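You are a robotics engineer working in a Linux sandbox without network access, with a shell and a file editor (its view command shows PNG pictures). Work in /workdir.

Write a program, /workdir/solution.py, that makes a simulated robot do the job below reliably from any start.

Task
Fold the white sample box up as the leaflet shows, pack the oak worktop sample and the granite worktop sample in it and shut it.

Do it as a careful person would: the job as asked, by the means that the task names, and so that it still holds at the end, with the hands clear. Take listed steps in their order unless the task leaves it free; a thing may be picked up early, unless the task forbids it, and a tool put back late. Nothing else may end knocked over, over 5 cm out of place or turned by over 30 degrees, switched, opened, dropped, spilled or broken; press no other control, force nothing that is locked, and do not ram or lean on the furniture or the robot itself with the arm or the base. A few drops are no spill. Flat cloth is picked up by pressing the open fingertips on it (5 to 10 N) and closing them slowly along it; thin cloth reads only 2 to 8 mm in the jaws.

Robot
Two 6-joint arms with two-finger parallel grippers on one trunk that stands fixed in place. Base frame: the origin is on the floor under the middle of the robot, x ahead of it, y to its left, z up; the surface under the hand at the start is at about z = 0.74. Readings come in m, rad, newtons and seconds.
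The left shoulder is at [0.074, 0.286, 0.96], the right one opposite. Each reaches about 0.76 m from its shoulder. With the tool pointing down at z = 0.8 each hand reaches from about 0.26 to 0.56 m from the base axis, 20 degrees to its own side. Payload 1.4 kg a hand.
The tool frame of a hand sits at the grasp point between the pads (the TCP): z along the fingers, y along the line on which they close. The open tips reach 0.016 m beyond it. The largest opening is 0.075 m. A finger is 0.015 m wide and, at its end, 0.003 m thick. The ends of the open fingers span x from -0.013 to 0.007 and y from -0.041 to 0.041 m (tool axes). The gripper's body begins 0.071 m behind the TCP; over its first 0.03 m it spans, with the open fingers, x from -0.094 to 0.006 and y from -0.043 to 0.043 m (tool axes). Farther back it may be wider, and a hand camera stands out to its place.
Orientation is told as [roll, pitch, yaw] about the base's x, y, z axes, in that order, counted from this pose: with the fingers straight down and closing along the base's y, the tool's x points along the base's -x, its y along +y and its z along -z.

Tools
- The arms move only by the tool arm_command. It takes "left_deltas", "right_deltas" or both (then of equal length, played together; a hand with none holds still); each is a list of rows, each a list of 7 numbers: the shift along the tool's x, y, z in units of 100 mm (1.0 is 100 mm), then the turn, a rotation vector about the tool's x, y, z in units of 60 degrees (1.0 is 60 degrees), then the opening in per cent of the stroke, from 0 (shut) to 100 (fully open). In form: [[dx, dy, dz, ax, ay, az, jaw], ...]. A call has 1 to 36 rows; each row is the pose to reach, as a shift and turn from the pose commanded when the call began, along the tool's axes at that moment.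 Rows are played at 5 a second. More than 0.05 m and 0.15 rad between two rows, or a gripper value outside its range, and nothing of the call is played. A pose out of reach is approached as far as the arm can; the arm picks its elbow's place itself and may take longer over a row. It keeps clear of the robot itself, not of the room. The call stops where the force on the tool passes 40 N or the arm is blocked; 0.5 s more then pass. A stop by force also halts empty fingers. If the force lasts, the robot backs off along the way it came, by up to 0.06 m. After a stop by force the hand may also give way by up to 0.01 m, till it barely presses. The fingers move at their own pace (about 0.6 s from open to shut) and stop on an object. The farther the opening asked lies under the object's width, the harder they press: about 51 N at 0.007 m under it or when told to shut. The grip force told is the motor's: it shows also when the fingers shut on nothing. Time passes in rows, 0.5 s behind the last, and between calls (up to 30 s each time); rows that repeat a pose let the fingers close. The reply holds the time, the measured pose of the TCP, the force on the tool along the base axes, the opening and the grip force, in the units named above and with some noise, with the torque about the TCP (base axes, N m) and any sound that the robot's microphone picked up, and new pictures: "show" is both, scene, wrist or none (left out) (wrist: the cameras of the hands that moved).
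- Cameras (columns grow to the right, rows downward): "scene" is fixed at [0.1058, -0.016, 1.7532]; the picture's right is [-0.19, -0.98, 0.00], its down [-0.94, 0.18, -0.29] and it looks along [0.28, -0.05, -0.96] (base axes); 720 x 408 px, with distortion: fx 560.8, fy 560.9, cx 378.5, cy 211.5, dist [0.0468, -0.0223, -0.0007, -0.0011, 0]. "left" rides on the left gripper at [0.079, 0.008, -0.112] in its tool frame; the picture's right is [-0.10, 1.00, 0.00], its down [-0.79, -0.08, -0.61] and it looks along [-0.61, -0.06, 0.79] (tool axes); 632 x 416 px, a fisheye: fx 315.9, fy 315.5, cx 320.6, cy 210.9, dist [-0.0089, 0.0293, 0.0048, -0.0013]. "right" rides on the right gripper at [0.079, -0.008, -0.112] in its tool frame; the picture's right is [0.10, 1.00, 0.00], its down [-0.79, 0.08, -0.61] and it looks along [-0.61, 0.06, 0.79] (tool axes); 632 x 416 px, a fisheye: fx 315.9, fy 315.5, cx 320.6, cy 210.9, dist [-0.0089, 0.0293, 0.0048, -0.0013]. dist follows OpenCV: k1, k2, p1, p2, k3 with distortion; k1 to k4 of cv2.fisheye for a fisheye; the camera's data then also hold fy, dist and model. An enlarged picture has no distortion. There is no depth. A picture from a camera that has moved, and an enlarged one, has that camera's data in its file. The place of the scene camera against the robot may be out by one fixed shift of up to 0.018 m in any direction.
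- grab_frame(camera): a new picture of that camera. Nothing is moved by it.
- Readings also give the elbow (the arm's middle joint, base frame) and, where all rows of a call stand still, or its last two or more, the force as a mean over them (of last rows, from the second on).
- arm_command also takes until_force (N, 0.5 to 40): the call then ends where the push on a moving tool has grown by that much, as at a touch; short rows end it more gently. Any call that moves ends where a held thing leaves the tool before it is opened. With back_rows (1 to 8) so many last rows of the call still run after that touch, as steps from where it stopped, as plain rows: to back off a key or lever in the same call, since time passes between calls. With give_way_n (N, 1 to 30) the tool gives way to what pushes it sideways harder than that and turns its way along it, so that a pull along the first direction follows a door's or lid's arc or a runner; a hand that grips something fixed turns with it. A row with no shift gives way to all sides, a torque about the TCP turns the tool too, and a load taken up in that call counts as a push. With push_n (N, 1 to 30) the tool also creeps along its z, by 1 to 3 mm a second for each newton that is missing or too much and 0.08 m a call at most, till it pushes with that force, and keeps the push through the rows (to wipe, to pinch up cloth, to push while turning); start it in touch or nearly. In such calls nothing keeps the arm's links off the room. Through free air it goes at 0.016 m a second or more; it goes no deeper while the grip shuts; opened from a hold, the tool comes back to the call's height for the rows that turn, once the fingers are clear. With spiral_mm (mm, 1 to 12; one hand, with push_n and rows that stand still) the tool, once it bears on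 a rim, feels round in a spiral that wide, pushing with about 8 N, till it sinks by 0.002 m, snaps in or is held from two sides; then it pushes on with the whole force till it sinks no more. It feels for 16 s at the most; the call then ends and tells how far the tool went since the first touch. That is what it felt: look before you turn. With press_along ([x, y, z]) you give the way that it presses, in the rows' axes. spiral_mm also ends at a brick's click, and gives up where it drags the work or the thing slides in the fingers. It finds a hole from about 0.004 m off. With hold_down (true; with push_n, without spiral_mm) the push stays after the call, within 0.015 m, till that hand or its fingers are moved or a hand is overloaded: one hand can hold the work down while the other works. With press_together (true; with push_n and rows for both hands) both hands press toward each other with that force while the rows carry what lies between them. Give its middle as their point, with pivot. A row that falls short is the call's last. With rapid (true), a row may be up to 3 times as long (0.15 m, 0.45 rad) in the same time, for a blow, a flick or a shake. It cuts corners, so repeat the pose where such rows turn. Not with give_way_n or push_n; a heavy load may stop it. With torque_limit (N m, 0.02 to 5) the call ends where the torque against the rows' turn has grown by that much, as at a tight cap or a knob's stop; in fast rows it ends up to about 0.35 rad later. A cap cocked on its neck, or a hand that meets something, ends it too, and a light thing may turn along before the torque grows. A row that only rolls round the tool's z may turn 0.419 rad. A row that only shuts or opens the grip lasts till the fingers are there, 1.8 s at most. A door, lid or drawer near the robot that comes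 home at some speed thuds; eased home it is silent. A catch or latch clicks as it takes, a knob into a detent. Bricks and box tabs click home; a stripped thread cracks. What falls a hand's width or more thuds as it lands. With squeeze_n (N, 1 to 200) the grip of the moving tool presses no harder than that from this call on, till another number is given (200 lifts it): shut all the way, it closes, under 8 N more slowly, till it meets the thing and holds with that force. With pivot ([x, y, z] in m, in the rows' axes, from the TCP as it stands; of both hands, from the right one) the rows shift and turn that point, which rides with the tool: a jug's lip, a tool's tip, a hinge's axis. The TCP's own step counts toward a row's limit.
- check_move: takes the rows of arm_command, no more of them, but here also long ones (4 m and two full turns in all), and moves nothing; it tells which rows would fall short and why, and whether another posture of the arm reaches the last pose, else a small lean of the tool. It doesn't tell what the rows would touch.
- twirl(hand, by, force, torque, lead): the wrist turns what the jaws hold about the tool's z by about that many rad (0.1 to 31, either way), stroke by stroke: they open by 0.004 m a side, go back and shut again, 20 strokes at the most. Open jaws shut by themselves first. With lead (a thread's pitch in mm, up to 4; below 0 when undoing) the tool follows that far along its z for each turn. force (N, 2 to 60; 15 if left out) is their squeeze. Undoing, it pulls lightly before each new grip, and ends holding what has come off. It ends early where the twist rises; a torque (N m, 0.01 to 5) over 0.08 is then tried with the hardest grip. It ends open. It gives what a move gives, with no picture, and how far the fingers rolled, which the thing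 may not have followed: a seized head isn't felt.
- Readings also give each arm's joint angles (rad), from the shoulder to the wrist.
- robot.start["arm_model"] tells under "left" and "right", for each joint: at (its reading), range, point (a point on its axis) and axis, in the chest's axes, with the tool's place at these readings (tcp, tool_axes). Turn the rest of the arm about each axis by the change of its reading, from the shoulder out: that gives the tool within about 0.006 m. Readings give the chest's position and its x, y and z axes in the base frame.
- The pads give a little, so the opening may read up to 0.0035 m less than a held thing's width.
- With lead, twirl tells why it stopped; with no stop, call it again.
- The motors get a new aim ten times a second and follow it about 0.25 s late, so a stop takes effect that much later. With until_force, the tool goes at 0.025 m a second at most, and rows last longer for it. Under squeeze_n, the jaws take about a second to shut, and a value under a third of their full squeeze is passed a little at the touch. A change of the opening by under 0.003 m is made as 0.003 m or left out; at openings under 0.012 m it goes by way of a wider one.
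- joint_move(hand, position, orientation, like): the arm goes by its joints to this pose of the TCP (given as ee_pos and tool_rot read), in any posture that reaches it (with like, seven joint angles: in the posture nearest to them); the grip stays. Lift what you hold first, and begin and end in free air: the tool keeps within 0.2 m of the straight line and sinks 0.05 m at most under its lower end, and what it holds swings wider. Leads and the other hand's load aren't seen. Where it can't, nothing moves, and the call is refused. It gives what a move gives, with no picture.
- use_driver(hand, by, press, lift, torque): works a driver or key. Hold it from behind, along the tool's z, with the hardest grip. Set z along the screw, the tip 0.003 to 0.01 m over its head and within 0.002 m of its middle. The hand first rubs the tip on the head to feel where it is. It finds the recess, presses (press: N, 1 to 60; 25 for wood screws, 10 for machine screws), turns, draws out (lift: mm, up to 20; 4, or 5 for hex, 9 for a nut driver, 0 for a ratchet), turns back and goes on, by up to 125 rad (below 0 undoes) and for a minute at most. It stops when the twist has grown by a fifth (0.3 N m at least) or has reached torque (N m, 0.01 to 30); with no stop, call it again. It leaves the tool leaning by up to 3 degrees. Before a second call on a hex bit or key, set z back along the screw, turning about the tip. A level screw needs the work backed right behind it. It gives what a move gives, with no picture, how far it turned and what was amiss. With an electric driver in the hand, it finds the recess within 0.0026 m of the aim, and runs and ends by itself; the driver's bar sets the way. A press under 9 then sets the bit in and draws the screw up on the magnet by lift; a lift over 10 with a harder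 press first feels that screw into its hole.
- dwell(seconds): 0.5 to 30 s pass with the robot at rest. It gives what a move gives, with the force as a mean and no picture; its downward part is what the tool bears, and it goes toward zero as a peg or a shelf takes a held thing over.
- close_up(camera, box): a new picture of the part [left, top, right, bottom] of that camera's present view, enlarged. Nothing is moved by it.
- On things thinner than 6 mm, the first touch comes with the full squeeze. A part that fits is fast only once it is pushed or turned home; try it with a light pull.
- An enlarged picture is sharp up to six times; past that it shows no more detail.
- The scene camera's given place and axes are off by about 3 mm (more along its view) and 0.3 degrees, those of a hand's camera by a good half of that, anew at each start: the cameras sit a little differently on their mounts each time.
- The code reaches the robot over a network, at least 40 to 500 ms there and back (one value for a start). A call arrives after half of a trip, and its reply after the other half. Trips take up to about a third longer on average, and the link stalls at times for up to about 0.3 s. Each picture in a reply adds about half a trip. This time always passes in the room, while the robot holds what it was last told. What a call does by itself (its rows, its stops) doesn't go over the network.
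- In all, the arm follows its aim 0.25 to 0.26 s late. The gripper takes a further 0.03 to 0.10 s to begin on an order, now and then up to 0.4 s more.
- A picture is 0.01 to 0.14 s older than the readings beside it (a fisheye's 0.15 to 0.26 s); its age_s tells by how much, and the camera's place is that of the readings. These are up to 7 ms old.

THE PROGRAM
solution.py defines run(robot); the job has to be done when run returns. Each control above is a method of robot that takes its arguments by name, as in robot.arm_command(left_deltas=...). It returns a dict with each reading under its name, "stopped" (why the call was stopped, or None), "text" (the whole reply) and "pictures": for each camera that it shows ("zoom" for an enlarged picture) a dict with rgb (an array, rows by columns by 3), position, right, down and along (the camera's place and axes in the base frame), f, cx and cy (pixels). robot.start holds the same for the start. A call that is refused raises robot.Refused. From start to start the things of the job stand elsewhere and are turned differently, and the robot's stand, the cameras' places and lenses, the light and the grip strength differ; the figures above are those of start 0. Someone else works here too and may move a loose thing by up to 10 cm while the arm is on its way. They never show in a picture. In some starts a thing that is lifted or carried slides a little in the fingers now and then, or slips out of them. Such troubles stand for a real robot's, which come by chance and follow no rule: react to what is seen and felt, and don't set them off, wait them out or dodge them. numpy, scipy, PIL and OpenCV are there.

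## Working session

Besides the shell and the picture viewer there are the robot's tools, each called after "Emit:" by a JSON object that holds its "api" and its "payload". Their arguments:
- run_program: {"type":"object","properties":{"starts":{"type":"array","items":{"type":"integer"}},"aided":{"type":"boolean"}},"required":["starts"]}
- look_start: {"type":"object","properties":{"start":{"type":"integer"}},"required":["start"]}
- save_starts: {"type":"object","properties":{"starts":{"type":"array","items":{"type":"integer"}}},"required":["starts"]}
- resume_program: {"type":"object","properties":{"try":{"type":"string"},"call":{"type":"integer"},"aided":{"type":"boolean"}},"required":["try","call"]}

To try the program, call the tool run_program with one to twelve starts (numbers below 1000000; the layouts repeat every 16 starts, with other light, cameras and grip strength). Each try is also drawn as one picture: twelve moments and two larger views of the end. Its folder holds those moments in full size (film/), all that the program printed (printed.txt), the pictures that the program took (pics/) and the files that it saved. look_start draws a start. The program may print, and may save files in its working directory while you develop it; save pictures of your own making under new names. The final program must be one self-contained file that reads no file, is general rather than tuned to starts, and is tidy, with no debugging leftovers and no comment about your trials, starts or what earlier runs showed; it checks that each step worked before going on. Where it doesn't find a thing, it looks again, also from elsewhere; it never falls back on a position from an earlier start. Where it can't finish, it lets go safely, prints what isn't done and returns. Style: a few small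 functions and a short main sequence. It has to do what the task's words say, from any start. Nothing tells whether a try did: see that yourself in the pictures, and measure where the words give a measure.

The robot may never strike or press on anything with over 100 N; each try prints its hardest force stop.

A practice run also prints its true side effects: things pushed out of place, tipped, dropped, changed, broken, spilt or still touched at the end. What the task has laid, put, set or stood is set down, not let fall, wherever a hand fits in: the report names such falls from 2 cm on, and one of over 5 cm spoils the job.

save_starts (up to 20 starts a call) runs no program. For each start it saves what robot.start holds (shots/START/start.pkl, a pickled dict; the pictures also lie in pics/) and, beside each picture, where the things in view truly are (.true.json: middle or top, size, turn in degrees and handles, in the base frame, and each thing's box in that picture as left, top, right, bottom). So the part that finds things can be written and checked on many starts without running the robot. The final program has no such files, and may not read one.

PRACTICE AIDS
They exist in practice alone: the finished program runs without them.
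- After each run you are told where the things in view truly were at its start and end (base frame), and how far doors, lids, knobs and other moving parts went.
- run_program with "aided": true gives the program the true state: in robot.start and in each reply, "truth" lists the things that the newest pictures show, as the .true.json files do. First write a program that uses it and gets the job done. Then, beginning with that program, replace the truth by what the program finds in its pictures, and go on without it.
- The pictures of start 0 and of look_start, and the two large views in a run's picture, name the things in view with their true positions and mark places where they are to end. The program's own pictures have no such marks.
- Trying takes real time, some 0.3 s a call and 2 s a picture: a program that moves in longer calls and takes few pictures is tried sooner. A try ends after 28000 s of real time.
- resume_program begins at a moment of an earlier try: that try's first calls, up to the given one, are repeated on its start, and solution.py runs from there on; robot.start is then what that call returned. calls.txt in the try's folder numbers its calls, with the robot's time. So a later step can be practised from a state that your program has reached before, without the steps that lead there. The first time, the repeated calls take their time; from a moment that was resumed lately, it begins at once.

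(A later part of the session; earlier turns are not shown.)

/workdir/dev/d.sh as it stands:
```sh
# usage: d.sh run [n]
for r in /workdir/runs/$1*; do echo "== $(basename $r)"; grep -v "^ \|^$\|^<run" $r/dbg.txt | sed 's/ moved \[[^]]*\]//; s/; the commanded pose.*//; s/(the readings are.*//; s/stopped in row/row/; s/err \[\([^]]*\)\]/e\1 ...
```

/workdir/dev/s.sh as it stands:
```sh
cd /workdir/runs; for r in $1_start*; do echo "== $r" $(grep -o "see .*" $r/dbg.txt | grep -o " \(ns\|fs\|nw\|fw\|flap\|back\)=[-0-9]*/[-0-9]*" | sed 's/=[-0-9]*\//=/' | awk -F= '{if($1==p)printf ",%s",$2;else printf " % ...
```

Emit:
{"api": "run_program", "payload": {"starts": [64,68,69,72,65,78,76,79,66,77,74,70], "aided": true}}

```text
start 64: the program ran to its end; ended at 1970 s after 565 calls; force stops 0; side effects: none; picture: runs/164_start64/film.png
truly, at the start (base frame, m): white sample box middle [0.377, -0.12, 0.741], turned 13.0 degrees; oak worktop sample middle [0.419, 0.227, 0.75], turned -45.0 degrees; white sample box inside top [0.376, -0.118, 0.743], turned 13.0 degrees; granite worktop sample middle [0.349, -0.433, 0.75], turned 15.0 degrees; white sample box left lid wing middle [0.233, 0.052, 0.741], turned to 0.0 degrees (shut 90.0, open 0.0); white sample box lid middle [0.332, 0.072, 0.741], turned to 0.0 degrees (shut 90.0, open 0.0); white sample box left back ear middle [0.246, -0.047, 0.741], turned to 0.0 degrees (shut 90.0, open 0.0); white sample box back wall middle [0.354, -0.021, 0.741], turned to -0.0 degrees (shut 90.0, open 0.0); white sample box lid flap middle [0.311, 0.161, 0.741], turned to 0.0 degrees (shut 90.0, open 0.0); white sample box inner wall middle [0.412, -0.272, 0.741], turned to 0.0 degrees (shut 90.0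, open 0.0); white sample box wall top middle [0.406, -0.246, 0.741], turned to -0.0 degrees (shut 90.0, open 0.0); white sample box left front ear middle [0.292, -0.245, 0.741], turned to -0.0 degrees (shut 90.0, open 0.0); white sample box front wall middle [0.4, -0.219, 0.741], turned to -0.0 degrees (shut 90.0, open 0.0); white sample box right lid wing middle [0.429, 0.098, 0.741], turned to 0.0 degrees (shut 90.0, open 0.0); white sample box left side middle [0.268, -0.145, 0.741], turned to 0.0 degrees (shut 90.0, open 0.0); white sample box right back ear middle [0.462, 0.004, 0.741], turned to 0.0 degrees (shut 90.0, open 0.0)
truly, at the end (base frame, m): white sample box wall top middle [0.358, -0.115, 0.791], turned to 87.7 degrees (shut 90.0, open 0.0); white sample box front wall middle [0.358, -0.118, 0.766], turned to 89.4 degrees (shut 90.0, open 0.0); white sample box lid flap middle [0.358, -0.107, 0.774], turned to 91.3 degrees (shut 90.0, open 0.0); white sample box inner wall middle [0.358, -0.111, 0.767], turned to 91.5 degrees (shut 90.0, open 0.0); white sample box left lid wing middle [0.273, -0.043, 0.774], turned to 87.8 degrees (shut 90.0, open 0.0); white sample box lid middle [0.355, -0.036, 0.792], turned to 88.6 degrees (shut 90.0, open 0.0); white sample box left side middle [0.269, -0.044, 0.766], turned to 89.5 degrees (shut 90.0, open 0.0); white sample box back wall middle [0.352, 0.036, 0.766], turned to 89.9 degrees (shut 90.0, open 0.0); short pine block middle [0.5, 0.68, 0.91], turned -5.0 degrees; white sample box right lid wing middle [0.455, -0.035, 0.798], turned to -16.7 degrees (shut 90.0, open 0.0); white sample box right side middle [0.442, -0.038, 0.766], turned to 89.1 degrees (shut 90.0, open 0.0)
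truly, parts that move: white sample box left lid wing turns from 90 (shut) to 0 (open) degrees: 0 at the start, 0 to 89.4 on the way, 87.8 at the end; white sample box lid turns from 90 (shut) to 0 (open) degrees: 0 at the start, -1 to 89.8 on the way, 88.6 at the end; white sample box left back ear turns from 90 (shut) to 0 (open) degrees: 0 at the start, -16.9 to 159.3 on the way, 89.6 at the end; white sample box back wall turns from 90 (shut) to 0 (open) degrees: -0 at the start, -2.1 to 90.7 on the way, 89.9 at the end; white sample box lid flap turns from 90 (shut) to 0 (open) degrees: 0 at the start, 0 to 129.6 on the way, 91.3 at the end; white sample box inner wall turns from 90 (shut) to 0 (open) degrees: 0 at the start, 0 to 109.8 on the way, 91.5 at the end; white sample box wall top turns from 90 (shut) to 0 (open) degrees: -0 at the start, -0.1 to 98.3 on the way, 87.7 at the end; white sample box left front ear turns from 90 (shut) to 0 (open) degrees: -0 at the start, -16.8 to 160.5 on the way, 89.6 at the end
[564] done

start 68: the program ran to its end; ended at 1996 s after 614 calls; force stops 1, the hardest at 40 N; side effects: none; picture: runs/164_start68/film.png
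truly, at the start (base frame, m): white sample box middle [0.323, -0.006, 0.741], turned 24.0 degrees; oak worktop sample middle [0.346, 0.401, 0.75], turned -22.0 degrees; white sample box inside top [0.323, -0.004, 0.743], turned 24.0 degrees; granite worktop sample middle [0.312, -0.41, 0.75], turned 91.0 degrees; white sample box left front ear middle [0.264, -0.145, 0.741], turned to -0.0 degrees (shut 90.0, open 0.0); white sample box wall top middle [0.376, -0.124, 0.741], turned to -0.0 degrees (shut 90.0, open 0.0); white sample box inner wall middle [0.388, -0.149, 0.741], turned to -0.0 degrees (shut 90.0, open 0.0); white sample box front wall middle [0.365, -0.098, 0.741], turned to -0.0 degrees (shut 90.0, open 0.0); white sample box back wall middle [0.282, 0.086, 0.741], turned to -0.0 degrees (shut 90.0, open 0.0); white sample box right back ear middle [0.383, 0.132, 0.741], turned to 0.0 degrees (shut 90.0, open 0.0); white sample box left side middle [0.222, -0.052, 0.741], turned to 0.0 degrees (shut 90.0, open 0.0); white sample box lid middle [0.242, 0.174, 0.741], turned to -0.0 degrees (shut 90.0, open 0.0); white sample box right lid wing middle [0.333, 0.218, 0.741], turned to 0.0 degrees (shut 90.0, open 0.0); white sample box right side middle [0.425, 0.04, 0.741], turned to 0.0 degrees (shut 90.0, open 0.0); white sample box left back ear middle [0.181, 0.04, 0.741], turned to 0.0 degrees (shut 90.0, open 0.0); white sample box left lid wing middle [0.149, 0.135, 0.741], turned to 0.0 degrees (shut 90.0, open 0.0)
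truly, at the end (base frame, m): white sample box inside top [0.345, -0.031, 0.743], turned 4.0 degrees; white sample box wall top middle [0.351, -0.106, 0.791], turned to 90.0 degrees (shut 90.0, open 0.0); white sample box front wall middle [0.351, -0.11, 0.766], turned to 89.4 degrees (shut 90.0, open 0.0); white sample box inner wall middle [0.35, -0.103, 0.766], turned to 89.2 degrees (shut 90.0, open 0.0); white sample box lid flap middle [0.35, -0.098, 0.764], turned to 84.6 degrees (shut 90.0, open 0.0); white sample box left side middle [0.259, -0.04, 0.766], turned to 89.7 degrees (shut 90.0, open 0.0); white sample box left lid wing middle [0.264, -0.034, 0.768], turned to 92.9 degrees (shut 90.0, open 0.0); white sample box lid middle [0.345, -0.026, 0.787], turned to 95.0 degrees (shut 90.0, open 0.0); white sample box back wall middle [0.339, 0.044, 0.766], turned to 87.6 degrees (shut 90.0, open 0.0); white sample box right side middle [0.431, -0.027, 0.766], turned to 90.9 degrees (shut 90.0, open 0.0)
truly, parts that move: white sample box left front ear turns from 90 (shut) to 0 (open) degrees: -0 at the start, -17.4 to 160.2 on the way, 89.6 at the end; white sample box wall top turns from 90 (shut) to 0 (open) degrees: -0 at the start, -0.1 to 98.3 on the way, 90 at the end; white sample box inner wall turns from 90 (shut) to 0 (open) degrees: -0 at the start, -0.1 to 105.8 on the way, 89.2 at the end; white sample box front wall turns from 90 (shut) to 0 (open) degrees: -0 at the start, -0 to 90.6 on the way, 89.4 at the end; white sample box back wall turns from 90 (shut) to 0 (open) degrees: -0 at the start, -1.7 to 90.5 on the way, 87.6 at the end; white sample box right back ear turns from 90 (shut) to 0 (open) degrees: 0 at the start, -11 to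 156.8 on the way, 89.5 at the end; white sample box left side turns from 90 (shut) to 0 (open) degrees: 0 at the start, 0 to 141.6 on the way, 89.7 at the end; white sample box lid turns from 90 (shut) to 0 (open) degrees: -0 at the start, -1.4 to 95.1 on the way, 95 at the end
[613] done

start 69: the program ran to its end; ended at 1654 s after 493 calls; force stops 0; side effects: none; picture: runs/164_start69/film.png
truly, at the start (base frame, m): white sample box middle [0.37, -0.143, 0.741], turned -14.0 degrees; oak worktop sample middle [0.457, 0.229, 0.75], turned -11.0 degrees; white sample box inside top [0.371, -0.142, 0.743], turned -14.0 degrees; granite worktop sample middle [0.442, -0.452, 0.75], turned 22.0 degrees; short pine block middle [0.5, 0.63, 0.91], turned -5.0 degrees; white sample box lid flap middle [0.442, 0.137, 0.741], turned to 0.0 degrees (shut 90.0, open 0.0); white sample box inner wall middle [0.331, -0.295, 0.741], turned to 0.0 degrees (shut 90.0, open 0.0); white sample box left lid wing middle [0.322, 0.076, 0.741], turned to 0.0 degrees (shut 90.0, open 0.0); white sample box wall top middle [0.338, -0.268, 0.741], turned to -0.0 degrees (shut 90.0, open 0.0); white sample box front wall middle [0.345, -0.241, 0.741], turned to -0.0 degrees (shut 90.0, open 0.0); white sample box lid middle [0.419, 0.048, 0.741], turned to 0.0 degrees (shut 90.0, open 0.0); white sample box left front ear middle [0.237, -0.215, 0.741], turned to -0.0 degrees (shut 90.0, open 0.0); white sample box right front ear middle [0.452, -0.27, 0.741], turned to -0.0 degrees (shut 90.0, open 0.0); caliper slider middle [0.472, 0.794, 0.888], slid to 0.06 (shut 0.0, open 0.105)
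truly, at the end (base frame, m): white sample box inside top [0.389, -0.033, 0.743], turned 3.0 degrees; white sample box wall top middle [0.393, -0.108, 0.79], turned to 90.7 degrees (shut 90.0, open 0.0); white sample box front wall middle [0.394, -0.111, 0.766], turned to 89.4 degrees (shut 90.0, open 0.0); white sample box inner wall middle [0.393, -0.104, 0.766], turned to 88.4 degrees (shut 90.0, open 0.0); short pine block middle [0.5, 0.63, 0.91], turned -5.0 degrees; white sample box left side middle [0.303, -0.039, 0.766], turned to 89.7 degrees (shut 90.0, open 0.0); white sample box left lid wing middle [0.306, -0.034, 0.768], turned to 87.9 degrees (shut 90.0, open 0.0); white sample box lid middle [0.389, -0.027, 0.787], turned to 95.1 degrees (shut 90.0, open 0.0); white sample box back wall middle [0.385, 0.043, 0.766], turned to 87.6 degrees (shut 90.0, open 0.0); white sample box right side middle [0.476, -0.03, 0.766], turned to 89.7 degrees (shut 90.0, open 0.0)
truly, parts that move: white sample box lid flap turns from 90 (shut) to 0 (open) degrees: 0 at the start, 0 to 126.9 on the way, 84.6 at the end; white sample box inner wall turns from 90 (shut) to 0 (open) degrees: 0 at the start, 0 to 107.5 on the way, 88.4 at the end; white sample box left lid wing turns from 90 (shut) to 0 (open) degrees: 0 at the start, 0 to 90.2 on the way, 87.9 at the end; white sample box wall top turns from 90 (shut) to 0 (open) degrees: -0 at the start, -0.1 to 98.2 on the way, 90.7 at the end; white sample box front wall turns from 90 (shut) to 0 (open) degrees: -0 at the start, -0 to 90.6 on the way, 89.4 at the end; white sample box lid turns from 90 (shut) to 0 (open) degrees: 0 at the start, -0.6 to 95.1 on the way, 95.1 at the end; white sample box left front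 ear turns from 90 (shut) to 0 (open) degrees: -0 at the start, -20.2 to 160.8 on the way, 89.6 at the end; white sample box right front ear turns from 90 (shut) to 0 (open) degrees: -0 at the start, -15 to 158.6 on the way, 89.6 at the end
[492] done

start 72: the program ran to its end; ended at 1541 s after 474 calls; force stops 0; side effects: none; picture: runs/164_start72/film.png
truly, at the start (base frame, m): white sample box middle [0.435, -0.031, 0.741], turned 4.0 degrees; oak worktop sample middle [0.518, 0.355, 0.75], turned 154.0 degrees; white sample box inside top [0.435, -0.03, 0.743], turned 4.0 degrees; granite worktop sample middle [0.533, -0.407, 0.75], turned 36.0 degrees; white sample box left lid wing middle [0.321, 0.162, 0.741], turned to 0.0 degrees (shut 90.0, open 0.0); white sample box left front ear middle [0.331, -0.141, 0.741], turned to -0.0 degrees (shut 90.0, open 0.0); white sample box left back ear middle [0.317, 0.061, 0.741], turned to 0.0 degrees (shut 90.0, open 0.0); white sample box lid middle [0.421, 0.165, 0.741], turned to 0.0 degrees (shut 90.0, open 0.0); white sample box left side middle [0.324, -0.039, 0.741], turned to 0.0 degrees (shut 90.0, open 0.0); white sample box back wall middle [0.428, 0.07, 0.741], turned to -0.0 degrees (shut 90.0, open 0.0); white sample box front wall middle [0.442, -0.132, 0.741], turned to -0.0 degrees (shut 90.0, open 0.0); white sample box wall top middle [0.444, -0.16, 0.741], turned to -0.0 degrees (shut 90.0, open 0.0); white sample box inner wall middle [0.446, -0.188, 0.741], turned to 0.0 degrees (shut 90.0, open 0.0); white sample box lid flap middle [0.415, 0.257, 0.741], turned to 0.0 degrees (shut 90.0, open 0.0); white sample box right lid wing middle [0.521, 0.176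, 0.741], turned to 0.0 degrees (shut 90.0, open 0.0); white sample box right back ear middle [0.539, 0.077, 0.741], turned to 0.0 degrees (shut 90.0, open 0.0)
truly, at the end (base frame, m): white sample box inside top [0.389, -0.041, 0.743], turned 2.0 degrees; white sample box wall top middle [0.392, -0.116, 0.79], turned to 91.7 degrees (shut 90.0, open 0.0); white sample box front wall middle [0.392, -0.12, 0.766], turned to 89.4 degrees (shut 90.0, open 0.0); white sample box inner wall middle [0.392, -0.112, 0.766], turned to 87.5 degrees (shut 90.0, open 0.0); white sample box left side middle [0.303, -0.046, 0.766], turned to 89.7 degrees (shut 90.0, open 0.0); white sample box left lid wing middle [0.307, -0.041, 0.768], turned to 90.6 degrees (shut 90.0, open 0.0); white sample box lid middle [0.389, -0.036, 0.787], turned to 95.1 degrees (shut 90.0, open 0.0); white sample box back wall middle [0.386, 0.035, 0.766], turned to 87.6 degrees (shut 90.0, open 0.0); white sample box right side middle [0.476, -0.039, 0.766], turned to 89.7 degrees (shut 90.0, open 0.0)
truly, parts that move: white sample box left lid wing turns from 90 (shut) to 0 (open) degrees: 0 at the start, 0 to 93.7 on the way, 90.6 at the end; white sample box left front ear turns from 90 (shut) to 0 (open) degrees: -0 at the start, -20.8 to 160.7 on the way, 89.6 at the end; white sample box left back ear turns from 90 (shut) to 0 (open) degrees: 0 at the start, -21.1 to 161.1 on the way, 89.4 at the end; white sample box lid turns from 90 (shut) to 0 (open) degrees: 0 at the start, -1 to 95.1 on the way, 95.1 at the end; white sample box left side turns from 90 (shut) to 0 (open) degrees: 0 at the start, 0 to 142.6 on the way, 89.7 at the end; white sample box back wall turns from 90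 (shut) to 0 (open) degrees: -0 at the start, -2.1 to 90.5 on the way, 87.6 at the end; white sample box front wall turns from 90 (shut) to 0 (open) degrees: -0 at the start, -0 to 90.6 on the way, 89.4 at the end; white sample box wall top turns from 90 (shut) to 0 (open) degrees: -0 at the start, -0 to 98.2 on the way, 91.7 at the end
[473] done

start 65: the program ran to its end; ended at 1468 s after 461 calls; force stops 0; side effects: none; picture: runs/164_start65/film.png
truly, at the start (base frame, m): white sample box middle [0.524, 0.003, 0.741], turned 29.0 degrees; oak worktop sample middle [0.46, 0.45, 0.75], turned 71.0 degrees; white sample box inside top [0.523, 0.004, 0.743], turned 29.0 degrees; granite worktop sample middle [0.559, -0.318, 0.75], turned 174.0 degrees; white sample box left lid wing middle [0.339, 0.13, 0.741], turned to 0.0 degrees (shut 90.0, open 0.0); white sample box lid flap middle [0.385, 0.256, 0.741], turned to 0.0 degrees (shut 90.0, open 0.0); white sample box lid middle [0.429, 0.176, 0.741], turned to -0.0 degrees (shut 90.0, open 0.0); white sample box left back ear middle [0.378, 0.038, 0.741], turned to 0.0 degrees (shut 90.0, open 0.0); white sample box back wall middle [0.475, 0.092, 0.741], turned to -0.0 degrees (shut 90.0, open 0.0); white sample box right lid wing middle [0.516, 0.227, 0.741], turned to 0.0 degrees (shut 90.0, open 0.0); white sample box left side middle [0.427, -0.051, 0.741], turned to 0.0 degrees (shut 90.0, open 0.0); white sample box left front ear middle [0.476, -0.141, 0.741], turned to -0.0 degrees (shut 90.0, open 0.0); white sample box right back ear middle [0.573, 0.144, 0.741], turned to 0.0 degrees (shut 90.0, open 0.0); white sample box front wall middle [0.573, -0.086, 0.741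], turned to -0.0 degrees (shut 90.0, open 0.0); white sample box right side middle [0.621, 0.056, 0.741], turned to 0.0 degrees (shut 90.0, open 0.0); white sample box wall top middle [0.586, -0.11, 0.741], turned to -0.0 degrees (shut 90.0, open 0.0)
truly, at the end (base frame, m): white sample box inside top [0.431, -0.032, 0.743], turned 3.0 degrees; white sample box wall top middle [0.435, -0.107, 0.79], turned to 93.1 degrees (shut 90.0, open 0.0); white sample box front wall middle [0.435, -0.111, 0.766], turned to 89.4 degrees (shut 90.0, open 0.0); white sample box inner wall middle [0.435, -0.104, 0.766], turned to 86.1 degrees (shut 90.0, open 0.0); white sample box left side middle [0.344, -0.039, 0.766], turned to 89.7 degrees (shut 90.0, open 0.0); white sample box left lid wing middle [0.349, -0.034, 0.768], turned to 90.2 degrees (shut 90.0, open 0.0); white sample box back wall middle [0.426, 0.044, 0.766], turned to 87.6 degrees (shut 90.0, open 0.0); white sample box lid middle [0.43, -0.027, 0.787], turned to 95.1 degrees (shut 90.0, open 0.0)
truly, parts that move: white sample box left lid wing turns from 90 (shut) to 0 (open) degrees: 0 at the start, 0 to 90.9 on the way, 90.2 at the end; white sample box lid flap turns from 90 (shut) to 0 (open) degrees: 0 at the start, 0 to 126.8 on the way, 84.6 at the end; white sample box lid turns from 90 (shut) to 0 (open) degrees: -0 at the start, -0.7 to 95.1 on the way, 95.1 at the end; white sample box left back ear turns from 90 (shut) to 0 (open) degrees: 0 at the start, -20.7 to 160 on the way, 89.4 at the end; white sample box back wall turns from 90 (shut) to 0 (open) degrees: -0 at the start, -1.2 to 90.5 on the way, 87.6 at the end; white sample box right lid wing turns from 90 (shut) to 0 (open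) degrees: 0 at the start, 0 to 90.1 on the way, 89.6 at the end; white sample box left side turns from 90 (shut) to 0 (open) degrees: 0 at the start, 0 to 141.8 on the way, 89.7 at the end; white sample box left front ear turns from 90 (shut) to 0 (open) degrees: -0 at the start, -20.4 to 160.5 on the way, 89.6 at the end
[460] done

start 78: the program ran to its end; ended at 1497 s after 465 calls; force stops 0; side effects: none; picture: runs/164_start78/film.png
truly, at the start (base frame, m): white sample box middle [0.458, 0.014, 0.741], turned 32.0 degrees; oak worktop sample middle [0.394, 0.396, 0.75], turned 167.0 degrees; white sample box inside top [0.457, 0.016, 0.743], turned 32.0 degrees; granite worktop sample middle [0.455, -0.303, 0.75], turned -41.0 degrees; white sample box lid middle [0.354, 0.182, 0.741], turned to -0.0 degrees (shut 90.0, open 0.0); white sample box lid flap middle [0.306, 0.26, 0.741], turned to 0.0 degrees (shut 90.0, open 0.0); white sample box left side middle [0.363, -0.044, 0.741], turned to 0.0 degrees (shut 90.0, open 0.0); white sample box left lid wing middle [0.267, 0.132, 0.741], turned to 0.0 degrees (shut 90.0, open 0.0); white sample box left front ear middle [0.417, -0.131, 0.741], turned to -0.0 degrees (shut 90.0, open 0.0); white sample box right lid wing middle [0.438, 0.238, 0.741], turned to 0.0 degrees (shut 90.0, open 0.0); white sample box back wall middle [0.404, 0.1, 0.741], turned to -0.0 degrees (shut 90.0, open 0.0); white sample box left back ear middle [0.31, 0.042, 0.741], turned to 0.0 degrees (shut 90.0, open 0.0); white sample box right back ear middle [0.499, 0.158, 0.741], turned to 0.0 degrees (shut 90.0, open 0.0); white sample box front wall middle [0.511, -0.072, 0.741], turned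 to -0.0 degrees (shut 90.0, open 0.0); white sample box wall top middle [0.525, -0.096, 0.741], turned to -0.0 degrees (shut 90.0, open 0.0); white sample box inner wall middle [0.54, -0.119, 0.741], turned to -0.0 degrees (shut 90.0, open 0.0)
truly, at the end (base frame, m): white sample box middle [0.423, -0.346, 0.745], turned 22.0 degrees; oak worktop sample middle [0.353, -0.022, 0.75], turned 95.0 degrees; white sample box inside top [0.423, -0.345, 0.747], turned 22.0 degrees; granite worktop sample middle [0.501, -0.459, 0.75], turned -86.0 degrees; white sample box lid flap middle [0.319, -0.091, 0.788], turned to 52.3 degrees (shut 90.0, open 0.0); white sample box right lid wing middle [0.425, -0.134, 0.779], turned to 88.7 degrees (shut 90.0, open 0.0); white sample box lid middle [0.349, -0.165, 0.76], turned to -2.3 degrees (shut 90.0, open 0.0); white sample box left lid wing middle [0.274, -0.196, 0.779], turned to 91.9 degrees (shut 90.0, open 0.0); white sample box back wall middle [0.385, -0.253, 0.746], turned to 13.0 degrees (shut 90.0, open 0.0); white sample box right back ear middle [0.449, -0.253, 0.766], turned to 85.4 degrees (shut 90.0, open 0.0)
truly, parts that move: white sample box lid turns from 90 (shut) to 0 (open) degrees: -0 at the start, -2.3 to 10.2 on the way, -2.3 at the end; white sample box lid flap turns from 90 (shut) to 0 (open) degrees: 0 at the start, 0 to 74.4 on the way, 52.3 at the end; white sample box left side turns from 90 (shut) to 0 (open) degrees: 0 at the start, 0 to 142.7 on the way, 90.1 at the end; white sample box left lid wing turns from 90 (shut) to 0 (open) degrees: 0 at the start, 0 to 93.3 on the way, 91.9 at the end; white sample box left front ear turns from 90 (shut) to 0 (open) degrees: -0 at the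 start, -23.4 to 161.1 on the way, 89.6 at the end; white sample box right lid wing turns from 90 (shut) to 0 (open) degrees: 0 at the start, 0 to 90.2 on the way, 88.7 at the end; white sample box back wall turns from 90 (shut) to 0 (open) degrees: -0 at the start, -2.3 to 90.5 on the way, 13 at the end; white sample box left back ear turns from 90 (shut) to 0 (open) degrees: 0 at the start, -23.6 to 160.1 on the way, 86.6 at the end
[465] END the box was lost from sight

start 76: the program ran to its end; ended at 1786 s after 528 calls; force stops 0; side effects: none; picture: runs/164_start76/film.png
truly, at the start (base frame, m): white sample box middle [0.372, -0.007, 0.741], turned 157.0 degrees; oak worktop sample middle [0.372, 0.215, 0.75], turned -11.0 degrees; white sample box inside top [0.371, -0.009, 0.743], turned 157.0 degrees; granite worktop sample middle [0.293, -0.443, 0.75], turned 84.0 degrees; white sample box lid middle [0.296, -0.19, 0.741], turned to 0.0 degrees (shut 90.0, open 0.0); white sample box left lid wing middle [0.388, -0.231, 0.741], turned to 0.0 degrees (shut 90.0, open 0.0); white sample box back wall middle [0.333, -0.101, 0.741], turned to -0.0 degrees (shut 90.0, open 0.0); white sample box left back ear middle [0.436, -0.143, 0.741], turned to 0.0 degrees (shut 90.0, open 0.0); white sample box lid flap middle [0.261, -0.274, 0.741], turned to 0.0 degrees (shut 90.0, open 0.0); white sample box right lid wing middle [0.202, -0.154, 0.741], turned to 0.0 degrees (shut 90.0, open 0.0); white sample box right side middle [0.269, 0.035, 0.741], turned to 0.0 degrees (shut 90.0, open 0.0); white sample box right front ear middle [0.309, 0.13, 0.741], turned to -0.0 degrees (shut 90.0, open 0.0); white sample box right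 back ear middle [0.231, -0.058, 0.741], turned to 0.0 degrees (shut 90.0, open 0.0); white sample box left side middle [0.475, -0.05, 0.741], turned to -0.0 degrees (shut 90.0, open 0.0); white sample box front wall middle [0.411, 0.086, 0.741], turned to -0.0 degrees (shut 90.0, open 0.0); white sample box wall top middle [0.422, 0.112, 0.741], turned to -0.0 degrees (shut 90.0, open 0.0)
truly, at the end (base frame, m): white sample box wall top middle [0.378, 0.104, 0.791], turned to 88.4 degrees (shut 90.0, open 0.0); white sample box front wall middle [0.379, 0.108, 0.766], turned to 89.4 degrees (shut 90.0, open 0.0); white sample box inner wall middle [0.378, 0.1, 0.767], turned to 90.8 degrees (shut 90.0, open 0.0); white sample box lid flap middle [0.377, 0.096, 0.764], turned to 84.8 degrees (shut 90.0, open 0.0); white sample box right side middle [0.285, 0.04, 0.766], turned to 89.7 degrees (shut 90.0, open 0.0); white sample box right lid wing middle [0.289, 0.035, 0.769], turned to 90.4 degrees (shut 90.0, open 0.0); white sample box back wall middle [0.363, -0.046, 0.766], turned to 87.6 degrees (shut 90.0, open 0.0); short pine block middle [0.5, 0.68, 0.91], turned -5.0 degrees; white sample box lid middle [0.37, 0.024, 0.787], turned to 94.9 degrees (shut 90.0, open 0.0); white sample box left side middle [0.457, 0.022, 0.766], turned to 89.7 degrees (shut 90.0, open 0.0); leaflet middle [0.647, -0.157, 0.873], turned -95.0 degrees
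truly, parts that move: white sample box lid turns from 90 (shut) to 0 (open) degrees: 0 at the start, -0.7 to 94.9 on the way, 94.9 at the end; white sample box left lid wing turns from 90 (shut) to 0 (open) degrees: 0 at the start, 0 to 88.8 on the way, 88.3 at the end; white sample box back wall turns from 90 (shut) to 0 (open) degrees: -0 at the start, -1.4 to 90.5 on the way, 87.6 at the end; white sample box left back ear turns from 90 (shut) to 0 (open) degrees: 0 at the start, -14.7 to 158.1 on the way, 89.6 at the end; white sample box lid flap turns from 90 (shut) to 0 (open) degrees: 0 at the start, 0 to 129.3 on the way, 84.8 at the end; white sample box right lid wing turns from 90 (shut) to 0 (open) degrees: 0 at the start, 0 to 91.8 on the way, 90.4 at the end; white sample box right side turns from 90 (shut) to 0 (open) degrees: 0 at the start, 0 to 141.6 on the way, 89.7 at the end; white sample box right front ear turns from 90 (shut) to 0 (open) degrees: -0 at the start, -18.1 to 160.1 on the way, 89.6 at the end
[527] done

start 79: the program ran to its end; ended at 1542 s after 480 calls; force stops 0; side effects: none; picture: runs/164_start79/film.png
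truly, at the start (base frame, m): white sample box middle [0.437, -0.079, 0.741], turned 35.0 degrees; oak worktop sample middle [0.639, 0.2, 0.75], turned 90.0 degrees; white sample box inside top [0.436, -0.077, 0.743], turned 35.0 degrees; granite worktop sample middle [0.379, -0.385, 0.75], turned -175.0 degrees; white sample box left front ear middle [0.405, -0.226, 0.741], turned to -0.0 degrees (shut 90.0, open 0.0); white sample box left side middle [0.346, -0.142, 0.741], turned to 0.0 degrees (shut 90.0, open 0.0); white sample box left back ear middle [0.289, -0.059, 0.741], turned to 0.0 degrees (shut 90.0, open 0.0); white sample box front wall middle [0.495, -0.162, 0.741], turned to -0.0 degrees (shut 90.0, open 0.0); white sample box wall top middle [0.511, -0.185, 0.741], turned to -0.0 degrees (shut 90.0, open 0.0); white sample box inner wall middle [0.527, -0.207, 0.741], turned to -0.0 degrees (shut 90.0, open 0.0); white sample box back wall middle [0.379, 0.004, 0.741], turned to -0.0 degrees (shut 90.0, open 0.0); white sample box left lid wing middle [0.24, 0.028, 0.741], turned to 0.0 degrees (shut 90.0, open 0.0); white sample box lid flap middle [0.272, 0.158, 0.741], turned to 0.0 degrees (shut 90.0, open 0.0); white sample box right front ear middle [0.587, -0.099, 0.741], turned to -0.0 degrees (shut 90.0, open 0.0); white sample box right side middle [0.528, -0.015, 0.741], turned to 0.0 degrees (shut 90.0, open 0.0); short pine block middle [0.55, 0.68, 0.91], turned -5.0 degrees
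truly, at the end (base frame, m): white sample box wall top middle [0.409, -0.105, 0.79], turned to 91.2 degrees (shut 90.0, open 0.0); white sample box front wall middle [0.409, -0.109, 0.766], turned to 89.4 degrees (shut 90.0, open 0.0); white sample box inner wall middle [0.408, -0.101, 0.766], turned to 88.0 degrees (shut 90.0, open 0.0); white sample box left side middle [0.315, -0.041, 0.766], turned to 89.7 degrees (shut 90.0, open 0.0); white sample box back wall middle [0.394, 0.045, 0.766], turned to 87.6 degrees (shut 90.0, open 0.0); white sample box lid middle [0.401, -0.025, 0.787], turned to 95.0 degrees (shut 90.0, open 0.0); short pine block middle [0.55, 0.68, 0.91], turned -5.0 degrees; white sample box right side middle [0.487, -0.023, 0.766], turned to 89.7 degrees (shut 90.0, open 0.0)
truly, parts that move: white sample box left front ear turns from 90 (shut) to 0 (open) degrees: -0 at the start, -20 to 160.3 on the way, 89.6 at the end; white sample box left side turns from 90 (shut) to 0 (open) degrees: 0 at the start, 0 to 141.8 on the way, 89.7 at the end; white sample box left back ear turns from 90 (shut) to 0 (open) degrees: 0 at the start, -20.2 to 160.5 on the way, 89.4 at the end; white sample box front wall turns from 90 (shut) to 0 (open) degrees: -0 at the start, -0 to 90.6 on the way, 89.4 at the end; white sample box wall top turns from 90 (shut) to 0 (open) degrees: -0 at the start, -0 to 98.3 on the way, 91.2 at the end; white sample box inner wall turns from 90 (shut) to 0 (open) degrees: -0 at the start, -0 to 110.9 on the way, 88 at the end; white sample box back wall turns from 90 (shut) to 0 (open) degrees: -0 at the start, -1.3 to 90.5 on the way, 87.6 at the end; white sample box left lid wing turns from 90 (shut) to 0 (open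) degrees: 0 at the start, 0 to 91.9 on the way, 88.2 at the end
[479] done

start 66: the program ran to its end; ended at 1660 s after 524 calls; force stops 0; side effects: none; picture: runs/164_start66/film.png
truly, at the start (base frame, m): white sample box middle [0.482, 0.075, 0.741], turned 16.0 degrees; oak worktop sample middle [0.487, 0.423, 0.75], turned 6.0 degrees; white sample box inside top [0.482, 0.077, 0.743], turned 16.0 degrees; granite worktop sample middle [0.509, -0.257, 0.75], turned 95.0 degrees; white sample box lid flap middle [0.4, 0.352, 0.741], turned to 0.0 degrees (shut 90.0, open 0.0); white sample box left lid wing middle [0.329, 0.239, 0.741], turned to 0.0 degrees (shut 90.0, open 0.0); white sample box lid middle [0.426, 0.265, 0.741], turned to 0.0 degrees (shut 90.0, open 0.0); white sample box right lid wing middle [0.522, 0.296, 0.741], turned to 0.0 degrees (shut 90.0, open 0.0); short pine block middle [0.6, 0.83, 0.91], turned -5.0 degrees
truly, at the end (base frame, m): white sample box inside top [0.402, -0.056, 0.743], turned -1.0 degrees; white sample box wall top middle [0.401, -0.131, 0.79], turned to 90.9 degrees (shut 90.0, open 0.0); white sample box front wall middle [0.401, -0.135, 0.766], turned to 89.4 degrees (shut 90.0, open 0.0); white sample box inner wall middle [0.401, -0.127, 0.766], turned to 88.3 degrees (shut 90.0, open 0.0); white sample box left side middle [0.315, -0.057, 0.766], turned to 89.7 degrees (shut 90.0, open 0.0); white sample box left lid wing middle [0.32, -0.052, 0.768], turned to 88.9 degrees (shut 90.0, open 0.0); white sample box lid middle [0.402, -0.051, 0.787], turned to 95.0 degrees (shut 90.0, open 0.0); white sample box back wall middle [0.403, 0.02, 0.766], turned to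 87.6 degrees (shut 90.0, open 0.0); white sample box right side middle [0.489, -0.058, 0.766], turned to 89.7 degrees (shut 90.0, open 0.0)
truly, parts that move: white sample box lid flap turns from 90 (shut) to 0 (open) degrees: 0 at the start, -0.1 to 135.5 on the way, 84.7 at the end; white sample box left lid wing turns from 90 (shut) to 0 (open) degrees: 0 at the start, 0 to 89.2 on the way, 88.9 at the end; white sample box lid turns from 90 (shut) to 0 (open) degrees: 0 at the start, -0.8 to 95 on the way, 95 at the end; white sample box right lid wing turns from 90 (shut) to 0 (open) degrees: 0 at the start, 0 to 90 on the way, 87.9 at the end; white sample box left back ear turns from 90 (shut) to 0 (open) degrees: 0 at the start, -25.3 to 160.9 on the way, 89.4 at the end; white sample box back wall turns from 90 (shut) to 0 (open) degrees: -0 at the start, -1.7 to 90.5 on the way, 87.6 at the end; white sample box right back ear turns from 90 (shut) to 0 (open) degrees: 0 at the start, -17.4 to 152.3 on the way, 89.4 at the end; white sample box left side turns from 90 (shut) to 0 (open) degrees: 0 at the start, 0 to 142.6 on the way, 89.7 at the end
[523] done

start 77: the program ran to its end; ended at 1867 s after 521 calls; force stops 3, the hardest at 40 N; side effects: none; picture: runs/164_start77/film.png
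truly, at the start (base frame, m): white sample box middle [0.334, -0.074, 0.741], turned 2.0 degrees; oak worktop sample middle [0.442, 0.379, 0.75], turned 140.0 degrees; white sample box inside top [0.334, -0.072, 0.743], turned 2.0 degrees; granite worktop sample middle [0.476, -0.39, 0.75], turned 40.0 degrees; white sample box lid middle [0.326, 0.123, 0.741], turned to 0.0 degrees (shut 90.0, open 0.0); white sample box back wall middle [0.33, 0.027, 0.741], turned to -0.0 degrees (shut 90.0, open 0.0); white sample box left lid wing middle [0.225, 0.122, 0.741], turned to 0.0 degrees (shut 90.0, open 0.0); white sample box right lid wing middle [0.426, 0.131, 0.741], turned to 0.0 degrees (shut 90.0, open 0.0); white sample box lid flap middle [0.322, 0.215, 0.741], turned to 0.0 degrees (shut 90.0, open 0.0); white sample box left back ear middle [0.219, 0.022, 0.741], turned to 0.0 degrees (shut 90.0, open 0.0); white sample box right back ear middle [0.441, 0.031, 0.741], turned to 0.0 degrees (shut 90.0, open 0.0); white sample box front wall middle [0.338, -0.175, 0.741], turned to -0.0 degrees (shut 90.0, open 0.0); white sample box wall top middle [0.339, -0.203, 0.741], turned to -0.0 degrees (shut 90.0, open 0.0); white sample box left front ear middle [0.227, -0.181, 0.741], turned to -0.0 degrees (shut 90.0, open 0.0); white sample box inner wall middle [0.34, -0.23, 0.741], turned to 0.0 degrees (shut 90.0, open 0.0); white sample box left side middle [0.223, -0.078, 0.741], turned to 0.0 degrees (shut 90.0, open 0.0)
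truly, at the end (base frame, m): white sample box inside top [0.346, -0.039, 0.743], turned 4.0 degrees; white sample box wall top middle [0.351, -0.114, 0.791], turned to 89.7 degrees (shut 90.0, open 0.0); white sample box front wall middle [0.351, -0.117, 0.766], turned to 89.4 degrees (shut 90.0, open 0.0); white sample box inner wall middle [0.351, -0.11, 0.766], turned to 89.5 degrees (shut 90.0, open 0.0); white sample box lid flap middle [0.35, -0.105, 0.764], turned to 84.6 degrees (shut 90.0, open 0.0); white sample box left side middle [0.26, -0.046, 0.766], turned to 89.7 degrees (shut 90.0, open 0.0); white sample box left lid wing middle [0.263, -0.041, 0.768], turned to 88.4 degrees (shut 90.0, open 0.0); white sample box lid middle [0.346, -0.033, 0.787], turned to 95.0 degrees (shut 90.0, open 0.0); white sample box back wall middle [0.341, 0.037, 0.766], turned to 87.6 degrees (shut 90.0, open 0.0); white sample box right side middle [0.432, -0.035, 0.766], turned to 89.7 degrees (shut 90.0, open 0.0); short pine block middle [0.45, 0.73, 0.91], turned -5.0 degrees
truly, parts that move: white sample box lid turns from 90 (shut) to 0 (open) degrees: 0 at the start, -0.7 to 95 on the way, 95 at the end; white sample box back wall turns from 90 (shut) to 0 (open) degrees: -0 at the start, -1.2 to 90.5 on the way, 87.6 at the end; white sample box left lid wing turns from 90 (shut) to 0 (open) degrees: 0 at the start, 0 to 92.3 on the way, 88.4 at the end; white sample box right lid wing turns from 90 (shut) to 0 (open) degrees: 0 at the start, 0 to 90.5 on the way, 90.2 at the end; white sample box lid flap turns from 90 (shut) to 0 (open) degrees: 0 at the start, 0 to 128.5 on the way, 84.6 at the end; white sample box left back ear turns from 90 (shut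) to 0 (open) degrees: 0 at the start, -20 to 159.4 on the way, 89.5 at the end; white sample box right back ear turns from 90 (shut) to 0 (open) degrees: 0 at the start, -15.3 to 156 on the way, 89.5 at the end; white sample box front wall turns from 90 (shut) to 0 (open) degrees: -0 at the start, -0 to 90.6 on the way, 89.4 at the end
[520] done

start 74: the program ran to its end; ended at 1827 s after 543 calls; force stops 0; side effects: none; picture: runs/164_start74/film.png
truly, at the start (base frame, m): white sample box middle [0.489, -0.177, 0.741], turned -5.0 degrees; oak worktop sample middle [0.524, 0.298, 0.75], turned -67.0 degrees; white sample box inside top [0.489, -0.175, 0.743], turned -5.0 degrees; granite worktop sample middle [0.505, -0.484, 0.75], turned 158.0 degrees; short pine block middle [0.55, 0.68, 0.91], turned -5.0 degrees; white sample box inner wall middle [0.475, -0.333, 0.741], turned to 0.0 degrees (shut 90.0, open 0.0); white sample box left front ear middle [0.369, -0.269, 0.741], turned to -0.0 degrees (shut 90.0, open 0.0); white sample box wall top middle [0.478, -0.306, 0.741], turned to -0.0 degrees (shut 90.0, open 0.0); white sample box lid flap middle [0.514, 0.111, 0.741], turned to 0.0 degrees (shut 90.0, open 0.0); white sample box front wall middle [0.48, -0.278, 0.741], turned to -0.0 degrees (shut 90.0, open 0.0)
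truly, at the end (base frame, m): white sample box inside top [0.391, -0.04, 0.743], turned 6.0 degrees; white sample box wall top middle [0.399, -0.115, 0.79], turned to 90.8 degrees (shut 90.0, open 0.0); white sample box front wall middle [0.399, -0.118, 0.766], turned to 89.4 degrees (shut 90.0, open 0.0); white sample box inner wall middle [0.399, -0.111, 0.766], turned to 88.4 degrees (shut 90.0, open 0.0); white sample box lid flap middle [0.398, -0.107, 0.764], turned to 84.6 degrees (shut 90.0, open 0.0); white sample box left side middle [0.305, -0.051, 0.766], turned to 89.7 degrees (shut 90.0, open 0.0); white sample box left lid wing middle [0.309, -0.046, 0.768], turned to 88.2 degrees (shut 90.0, open 0.0); white sample box lid middle [0.391, -0.035, 0.787], turned to 95.0 degrees (shut 90.0, open 0.0); white sample box back wall middle [0.383, 0.035, 0.766], turned to 87.6 degrees (shut 90.0, open 0.0); short pine block middle [0.55, 0.68, 0.91], turned -5.0 degrees; white sample box right side middle [0.478, -0.033, 0.766], turned to 89.7 degrees (shut 90.0, open 0.0)
truly, parts that move: white sample box inner wall turns from 90 (shut) to 0 (open) degrees: 0 at the start, 0 to 111.2 on the way, 88.4 at the end; white sample box left front ear turns from 90 (shut) to 0 (open) degrees: -0 at the start, -20.5 to 160.5 on the way, 89.6 at the end; white sample box wall top turns from 90 (shut) to 0 (open) degrees: -0 at the start, -0 to 98.2 on the way, 90.8 at the end; white sample box lid flap turns from 90 (shut) to 0 (open) degrees: 0 at the start, 0 to 129.4 on the way, 84.6 at the end; white sample box front wall turns from 90 (shut) to 0 (open) degrees: -0 at the start, -0 to 90.6 on the way, 89.4 at the end; white sample box left side turns from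 90 (shut) to 0 (open) degrees: 0 at the start, 0 to 142.7 on the way, 89.7 at the end; white sample box left back ear turns from 90 (shut) to 0 (open) degrees: 0 at the start, -20.7 to 159.8 on the way, 89.5 at the end; white sample box right front ear turns from 90 (shut) to 0 (open) degrees: -0 at the start, -15.6 to 155.1 on the way, 89.6 at the end
[542] done

start 70: the program ran to its end; ended at 1578 s after 495 calls; force stops 0; side effects: none; picture: runs/164_start70/film.png
truly, at the start (base frame, m): white sample box middle [0.435, -0.169, 0.741], turned -9.0 degrees; oak worktop sample middle [0.495, 0.31, 0.75], turned -86.0 degrees; white sample box inside top [0.435, -0.167, 0.743], turned -9.0 degrees; granite worktop sample middle [0.557, -0.493, 0.75], turned 20.0 degrees; white sample box left front ear middle [0.309, -0.252, 0.741], turned to -0.0 degrees (shut 90.0, open 0.0); white sample box front wall middle [0.418, -0.269, 0.741], turned to -0.0 degrees (shut 90.0, open 0.0); white sample box wall top middle [0.414, -0.296, 0.741], turned to -0.0 degrees (shut 90.0, open 0.0); white sample box left side middle [0.325, -0.151, 0.741], turned to 0.0 degrees (shut 90.0, open 0.0); white sample box inner wall middle [0.409, -0.323, 0.741], turned to 0.0 degrees (shut 90.0, open 0.0); white sample box right front ear middle [0.528, -0.288, 0.741], turned to -0.0 degrees (shut 90.0, open 0.0); white sample box left back ear middle [0.341, -0.051, 0.741], turned to 0.0 degrees (shut 90.0, open 0.0); white sample box back wall middle [0.451, -0.069, 0.741], turned to -0.0 degrees (shut 90.0, open 0.0); white sample box right side middle [0.544, -0.187, 0.741], turned to 0.0 degrees (shut 90.0, open 0.0); white sample box right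 back ear middle [0.56, -0.087, 0.741], turned to 0.0 degrees (shut 90.0, open 0.0); white sample box left lid wing middle [0.367, 0.045, 0.741], turned to 0.0 degrees (shut 90.0, open 0.0); white sample box lid middle [0.466, 0.026, 0.741], turned to 0.0 degrees (shut 90.0, open 0.0)
truly, at the end (base frame, m): white sample box inside top [0.404, -0.033, 0.743], turned 3.0 degrees; white sample box wall top middle [0.408, -0.108, 0.791], turned to 90.4 degrees (shut 90.0, open 0.0); white sample box front wall middle [0.408, -0.112, 0.766], turned to 89.4 degrees (shut 90.0, open 0.0); white sample box inner wall middle [0.408, -0.105, 0.766], turned to 88.8 degrees (shut 90.0, open 0.0); white sample box lid flap middle [0.407, -0.1, 0.764], turned to 84.6 degrees (shut 90.0, open 0.0); white sample box left side middle [0.317, -0.04, 0.766], turned to 89.7 degrees (shut 90.0, open 0.0); white sample box left lid wing middle [0.321, -0.035, 0.768], turned to 87.9 degrees (shut 90.0, open 0.0); white sample box back wall middle [0.4, 0.042, 0.766], turned to 87.6 degrees (shut 90.0, open 0.0); white sample box lid middle [0.403, -0.028, 0.787], turned to 95.1 degrees (shut 90.0, open 0.0); short pine block middle [0.55, 0.68, 0.91], turned -5.0 degrees; white sample box right side middle [0.49, -0.03, 0.766], turned to 89.7 degrees (shut 90.0, open 0.0)
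truly, parts that move: white sample box left front ear turns from 90 (shut) to 0 (open) degrees: -0 at the start, -21.5 to 160.6 on the way, 89.6 at the end; white sample box front wall turns from 90 (shut) to 0 (open) degrees: -0 at the start, -0 to 90.5 on the way, 89.4 at the end; white sample box wall top turns from 90 (shut) to 0 (open) degrees: -0 at the start, -0 to 98.1 on the way, 90.4 at the end; white sample box left side turns from 90 (shut) to 0 (open) degrees: 0 at the start, 0 to 142.2 on the way, 89.7 at the end; white sample box inner wall turns from 90 (shut) to 0 (open) degrees: 0 at the start, 0 to 110.6 on the way, 88.8 at the end; white sample box right front ear turns from 90 (shut) to 0 (open) degrees: -0 at the start, -14.2 to 157.3 on the way, 89.6 at the end; white sample box left back ear turns from 90 (shut) to 0 (open) degrees: 0 at the start, -21.6 to 160.1 on the way, 89.5 at the end; white sample box back wall turns from 90 (shut) to 0 (open) degrees: -0 at the start, -1.4 to 90.5 on the way, 87.6 at the end
[494] done
```

```bash
cd /workdir; sh dev/s.sh 164 5 | cut -c1-170; echo; sh dev/d.sh 164_start64 18 170; echo;  sh dev/d.sh 164_start78 16 170
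```

```text
== 164_start64 fs=7,9,22,35,57,82,87 ns=18,32,40,57,84,88 nw=20,33,55,85,89 fw=13,34,61,88 flap=23 fw=76 flap=37,57 back=18,36,50 flap=73 fw=41,41 back=90 flap=91 fw=-17
[525] !! shut the lid: the lid did not come down
[564] !! done
[565] real 1680
== 164_start65 ns=18,32,43,60,84,89 fs=10,27,44,61,84 nw=20,32,49,83,90 fw=24,47,90 flap=24,45,56 back=15,35,88 flap=85
[460] !! done
[461] real 1407
== 164_start66 ns=16,27,34,43,58,84,90 fs=2,16,29,44,60,83,88 nw=16,27,33,40,69,86,89 fw=8,31,57,90 flap=21,36,55 back=15,36,88 flap=85
[523] !! done
[524] real 1502
== 164_start68 fs=0,1,9,25,41,56,62,62,80,86 ns=1,11,19,30,43,58,84 fs=84 ns=88 nw=24,35,58,85,91,94 fw=6,8,31,57,90 flap=21,42,53 back=0,17,35,35 flap=52,52 back=88 flap
[499] !! lift the lid: the box is not as it was
[551] !! pack the granite sample: the sample is not in the fingers
[579] !! shut the lid: a pose is out of reach
[613] !! done
[614] real 1716
== 164_start69 fs=0,5,16,30,44,60,84,88 ns=17,29,44,60,84,89 nw=25,39,82,90 fw=9,33,57,90 flap=24,46,56 back=18,35,88 flap=85
[492] !! done
[493] real 1578
== 164_start70 fs=10,24,37,51,82,87 ns=19,33,48,84,89 nw=22,32,40,80,89 fw=7,32,59,90 flap=25,39,46,55 back=18,35 flap=55,55 back=88 flap=85
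[494] !! done
[495] real 1505
== 164_start72 ns=17,31,45,61,84,89 fs=9,25,37,52,83,88 nw=10,33,58,88,94 fw=27,49,89 flap=26,46,56 back=19,35 flap=56,56,56,56 back=88 flap=85
[412] !! pack the oak sample: the sample is not in the fingers
[473] !! done
[474] real 1466
== 164_start74 ns=7,7,7,7,7,7,7,9,7,7,22,36,52,84,89 fs=11,26,41,58,83,88 nw=25,48,87,92 fw=4,5,19,36,60,88 flap=24,45,56 back=18,35 flap=56,56 back=88 flap=85
[542] !! done
[543] real 1646
== 164_start76 fs=3,15,27,38,52,83,87 ns=16,27,41,57,84,88 nw=19,39,85,92 fw=0,5,10,29,54,89 flap=24,42,47 back=17,36,88 flap=85
[527] !! done
[528] real 1616
== 164_start77 fs=9,20,33,48,82,87 ns=0,17,29,43,58,84,89 nw=22,36,59,87,92 fw=7,32,59,90 flap=25,45,49,56 back=17,49,34,88 flap=85
[57] !! fold the far side up: row 18 (right hand):  40 N 
[132] !! fold the near side up: row 5 (left hand):  40 N 
[268] !! roll the front wall over and lock it: row 4 (left hand):  40 N 
[520] !! done
[521] real 1603
== 164_start78 ns=17,30,46,84,89 fs=11,25,39,57,82,87 nw=21,31,54,83,89,93 fw=8,32,60,90 flap=23,38,52 back=16,34,34
[465] !! END the box was lost from sight
[465] real 1399
== 164_start79 ns=19,33,48,84,89 fs=7,22,37,53,83,87 nw=21,32,56,87,92 fw=12,34,60,90 flap=25,44,56 back=18,35,88 flap=85
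[479] !! done
[480] real 1417

== 164_start64
[465] see back=17/18 lid=1/-0 e-20. 1.5 -0.5 0.92 0.87
[474] see e-19.9 0.7 0.1 0.90
[487] see back=36/36 lid=1/0 e-19.6 1.2 -0.6 0.92 0.93
[490] oak [416. 376. 90.] e-16. 1. 0
[497] see e-17.7 1.6 -0.5 0.88 0.94
[500] oak [300. -24. 93.] e-19. 1. -1
[502] granite [ 332. -436. 15.] e-17. -3. 0
[508] see e-22.1 2.8 -1.1 0.89 0.77
[510] granite [376. -28. 96.] e-18. 3. 2
[512] align hold r [ 2.5 -4. 0.3] [ 0.8 -0. -1. 0.2 0.1 0.1] e-19.5 -1.2 -0.7
[525] !! shut the lid: the lid did not come down; looking again
[535] see back=48/50 lid=39/39 flap=74/73 fw=71/41* e-18.6 -4.1 -0.1 0.50 0.46
[537] align take r [-3.8 3. -0.5] [-0.1 -0.6 0.9 0.2 -0. -0.1] e-22.5 -1.1 -0.6
[542] see fw=70/41* e-20.3 -4.8 -0.8 0.89 0.52
[544] align hold r [0. 3.5 0.2] [-0. 0.3 -1.9 0.2 0.2 -0.1] e-20.2 -1.3 -0.6
[564] see back=88/90 lid=90/89 flap=64/91* fw=69/-17* e-18.9 -5. -0.2 0.75 0.86
[564] !! done
[565] real 1680

== 164_start78
[360] see fw=8/8 e-2.1 1.8 -0.3 0.94 0.96
[367] see fw=31/32 e-1.1 1.4 -0.0 0.94 0.97
[374] see fw=57/60 e-0.7 2.4 -0.1 0.94 0.97
[382] see fw=91/90 e-1.3 2.2 -0.3 0.93 0.96
[391] see flap=19/23* e-2.5 1.1 -0.2 0.95 0.96
[398] see flap=34/38* e-1.2 1.2 -0.3 0.95 0.96
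[405] see flap=52/52 e-1. 1.5 -0.2 0.95 0.96
[408] align hold r [ 0.3 -4.8 0.6] [-0.2 -0.7 -0.2 0.4 -0.2 0. ] e-0.7 -3.3 0.4
[411] align take l [-2.9 5. -0.8] [-0.6 0.5 2.4 1.4 -0.2 -0.1] e-3.6 0.7 -0.4
[418] see back=16/16 lid=-1/-1 e-1.5 2.1 0.4 0.97 0.95
[432] see back=35/34 lid=-1/-0 e-1.2 -0.4 0.4 0.96
[439] see back=24/34* lid=-6/-0* e-3. 2.5 1.5 0.72 0.90
[441] oak [392. 388. 165.] e-1. 0. 0
[465] !! END the box was lost from sight
[465] ['pack_samples', 'ensure', '<lambda>', 'check_packing', 'inspect', 'inspect', 'search']
[465] real 1399
```

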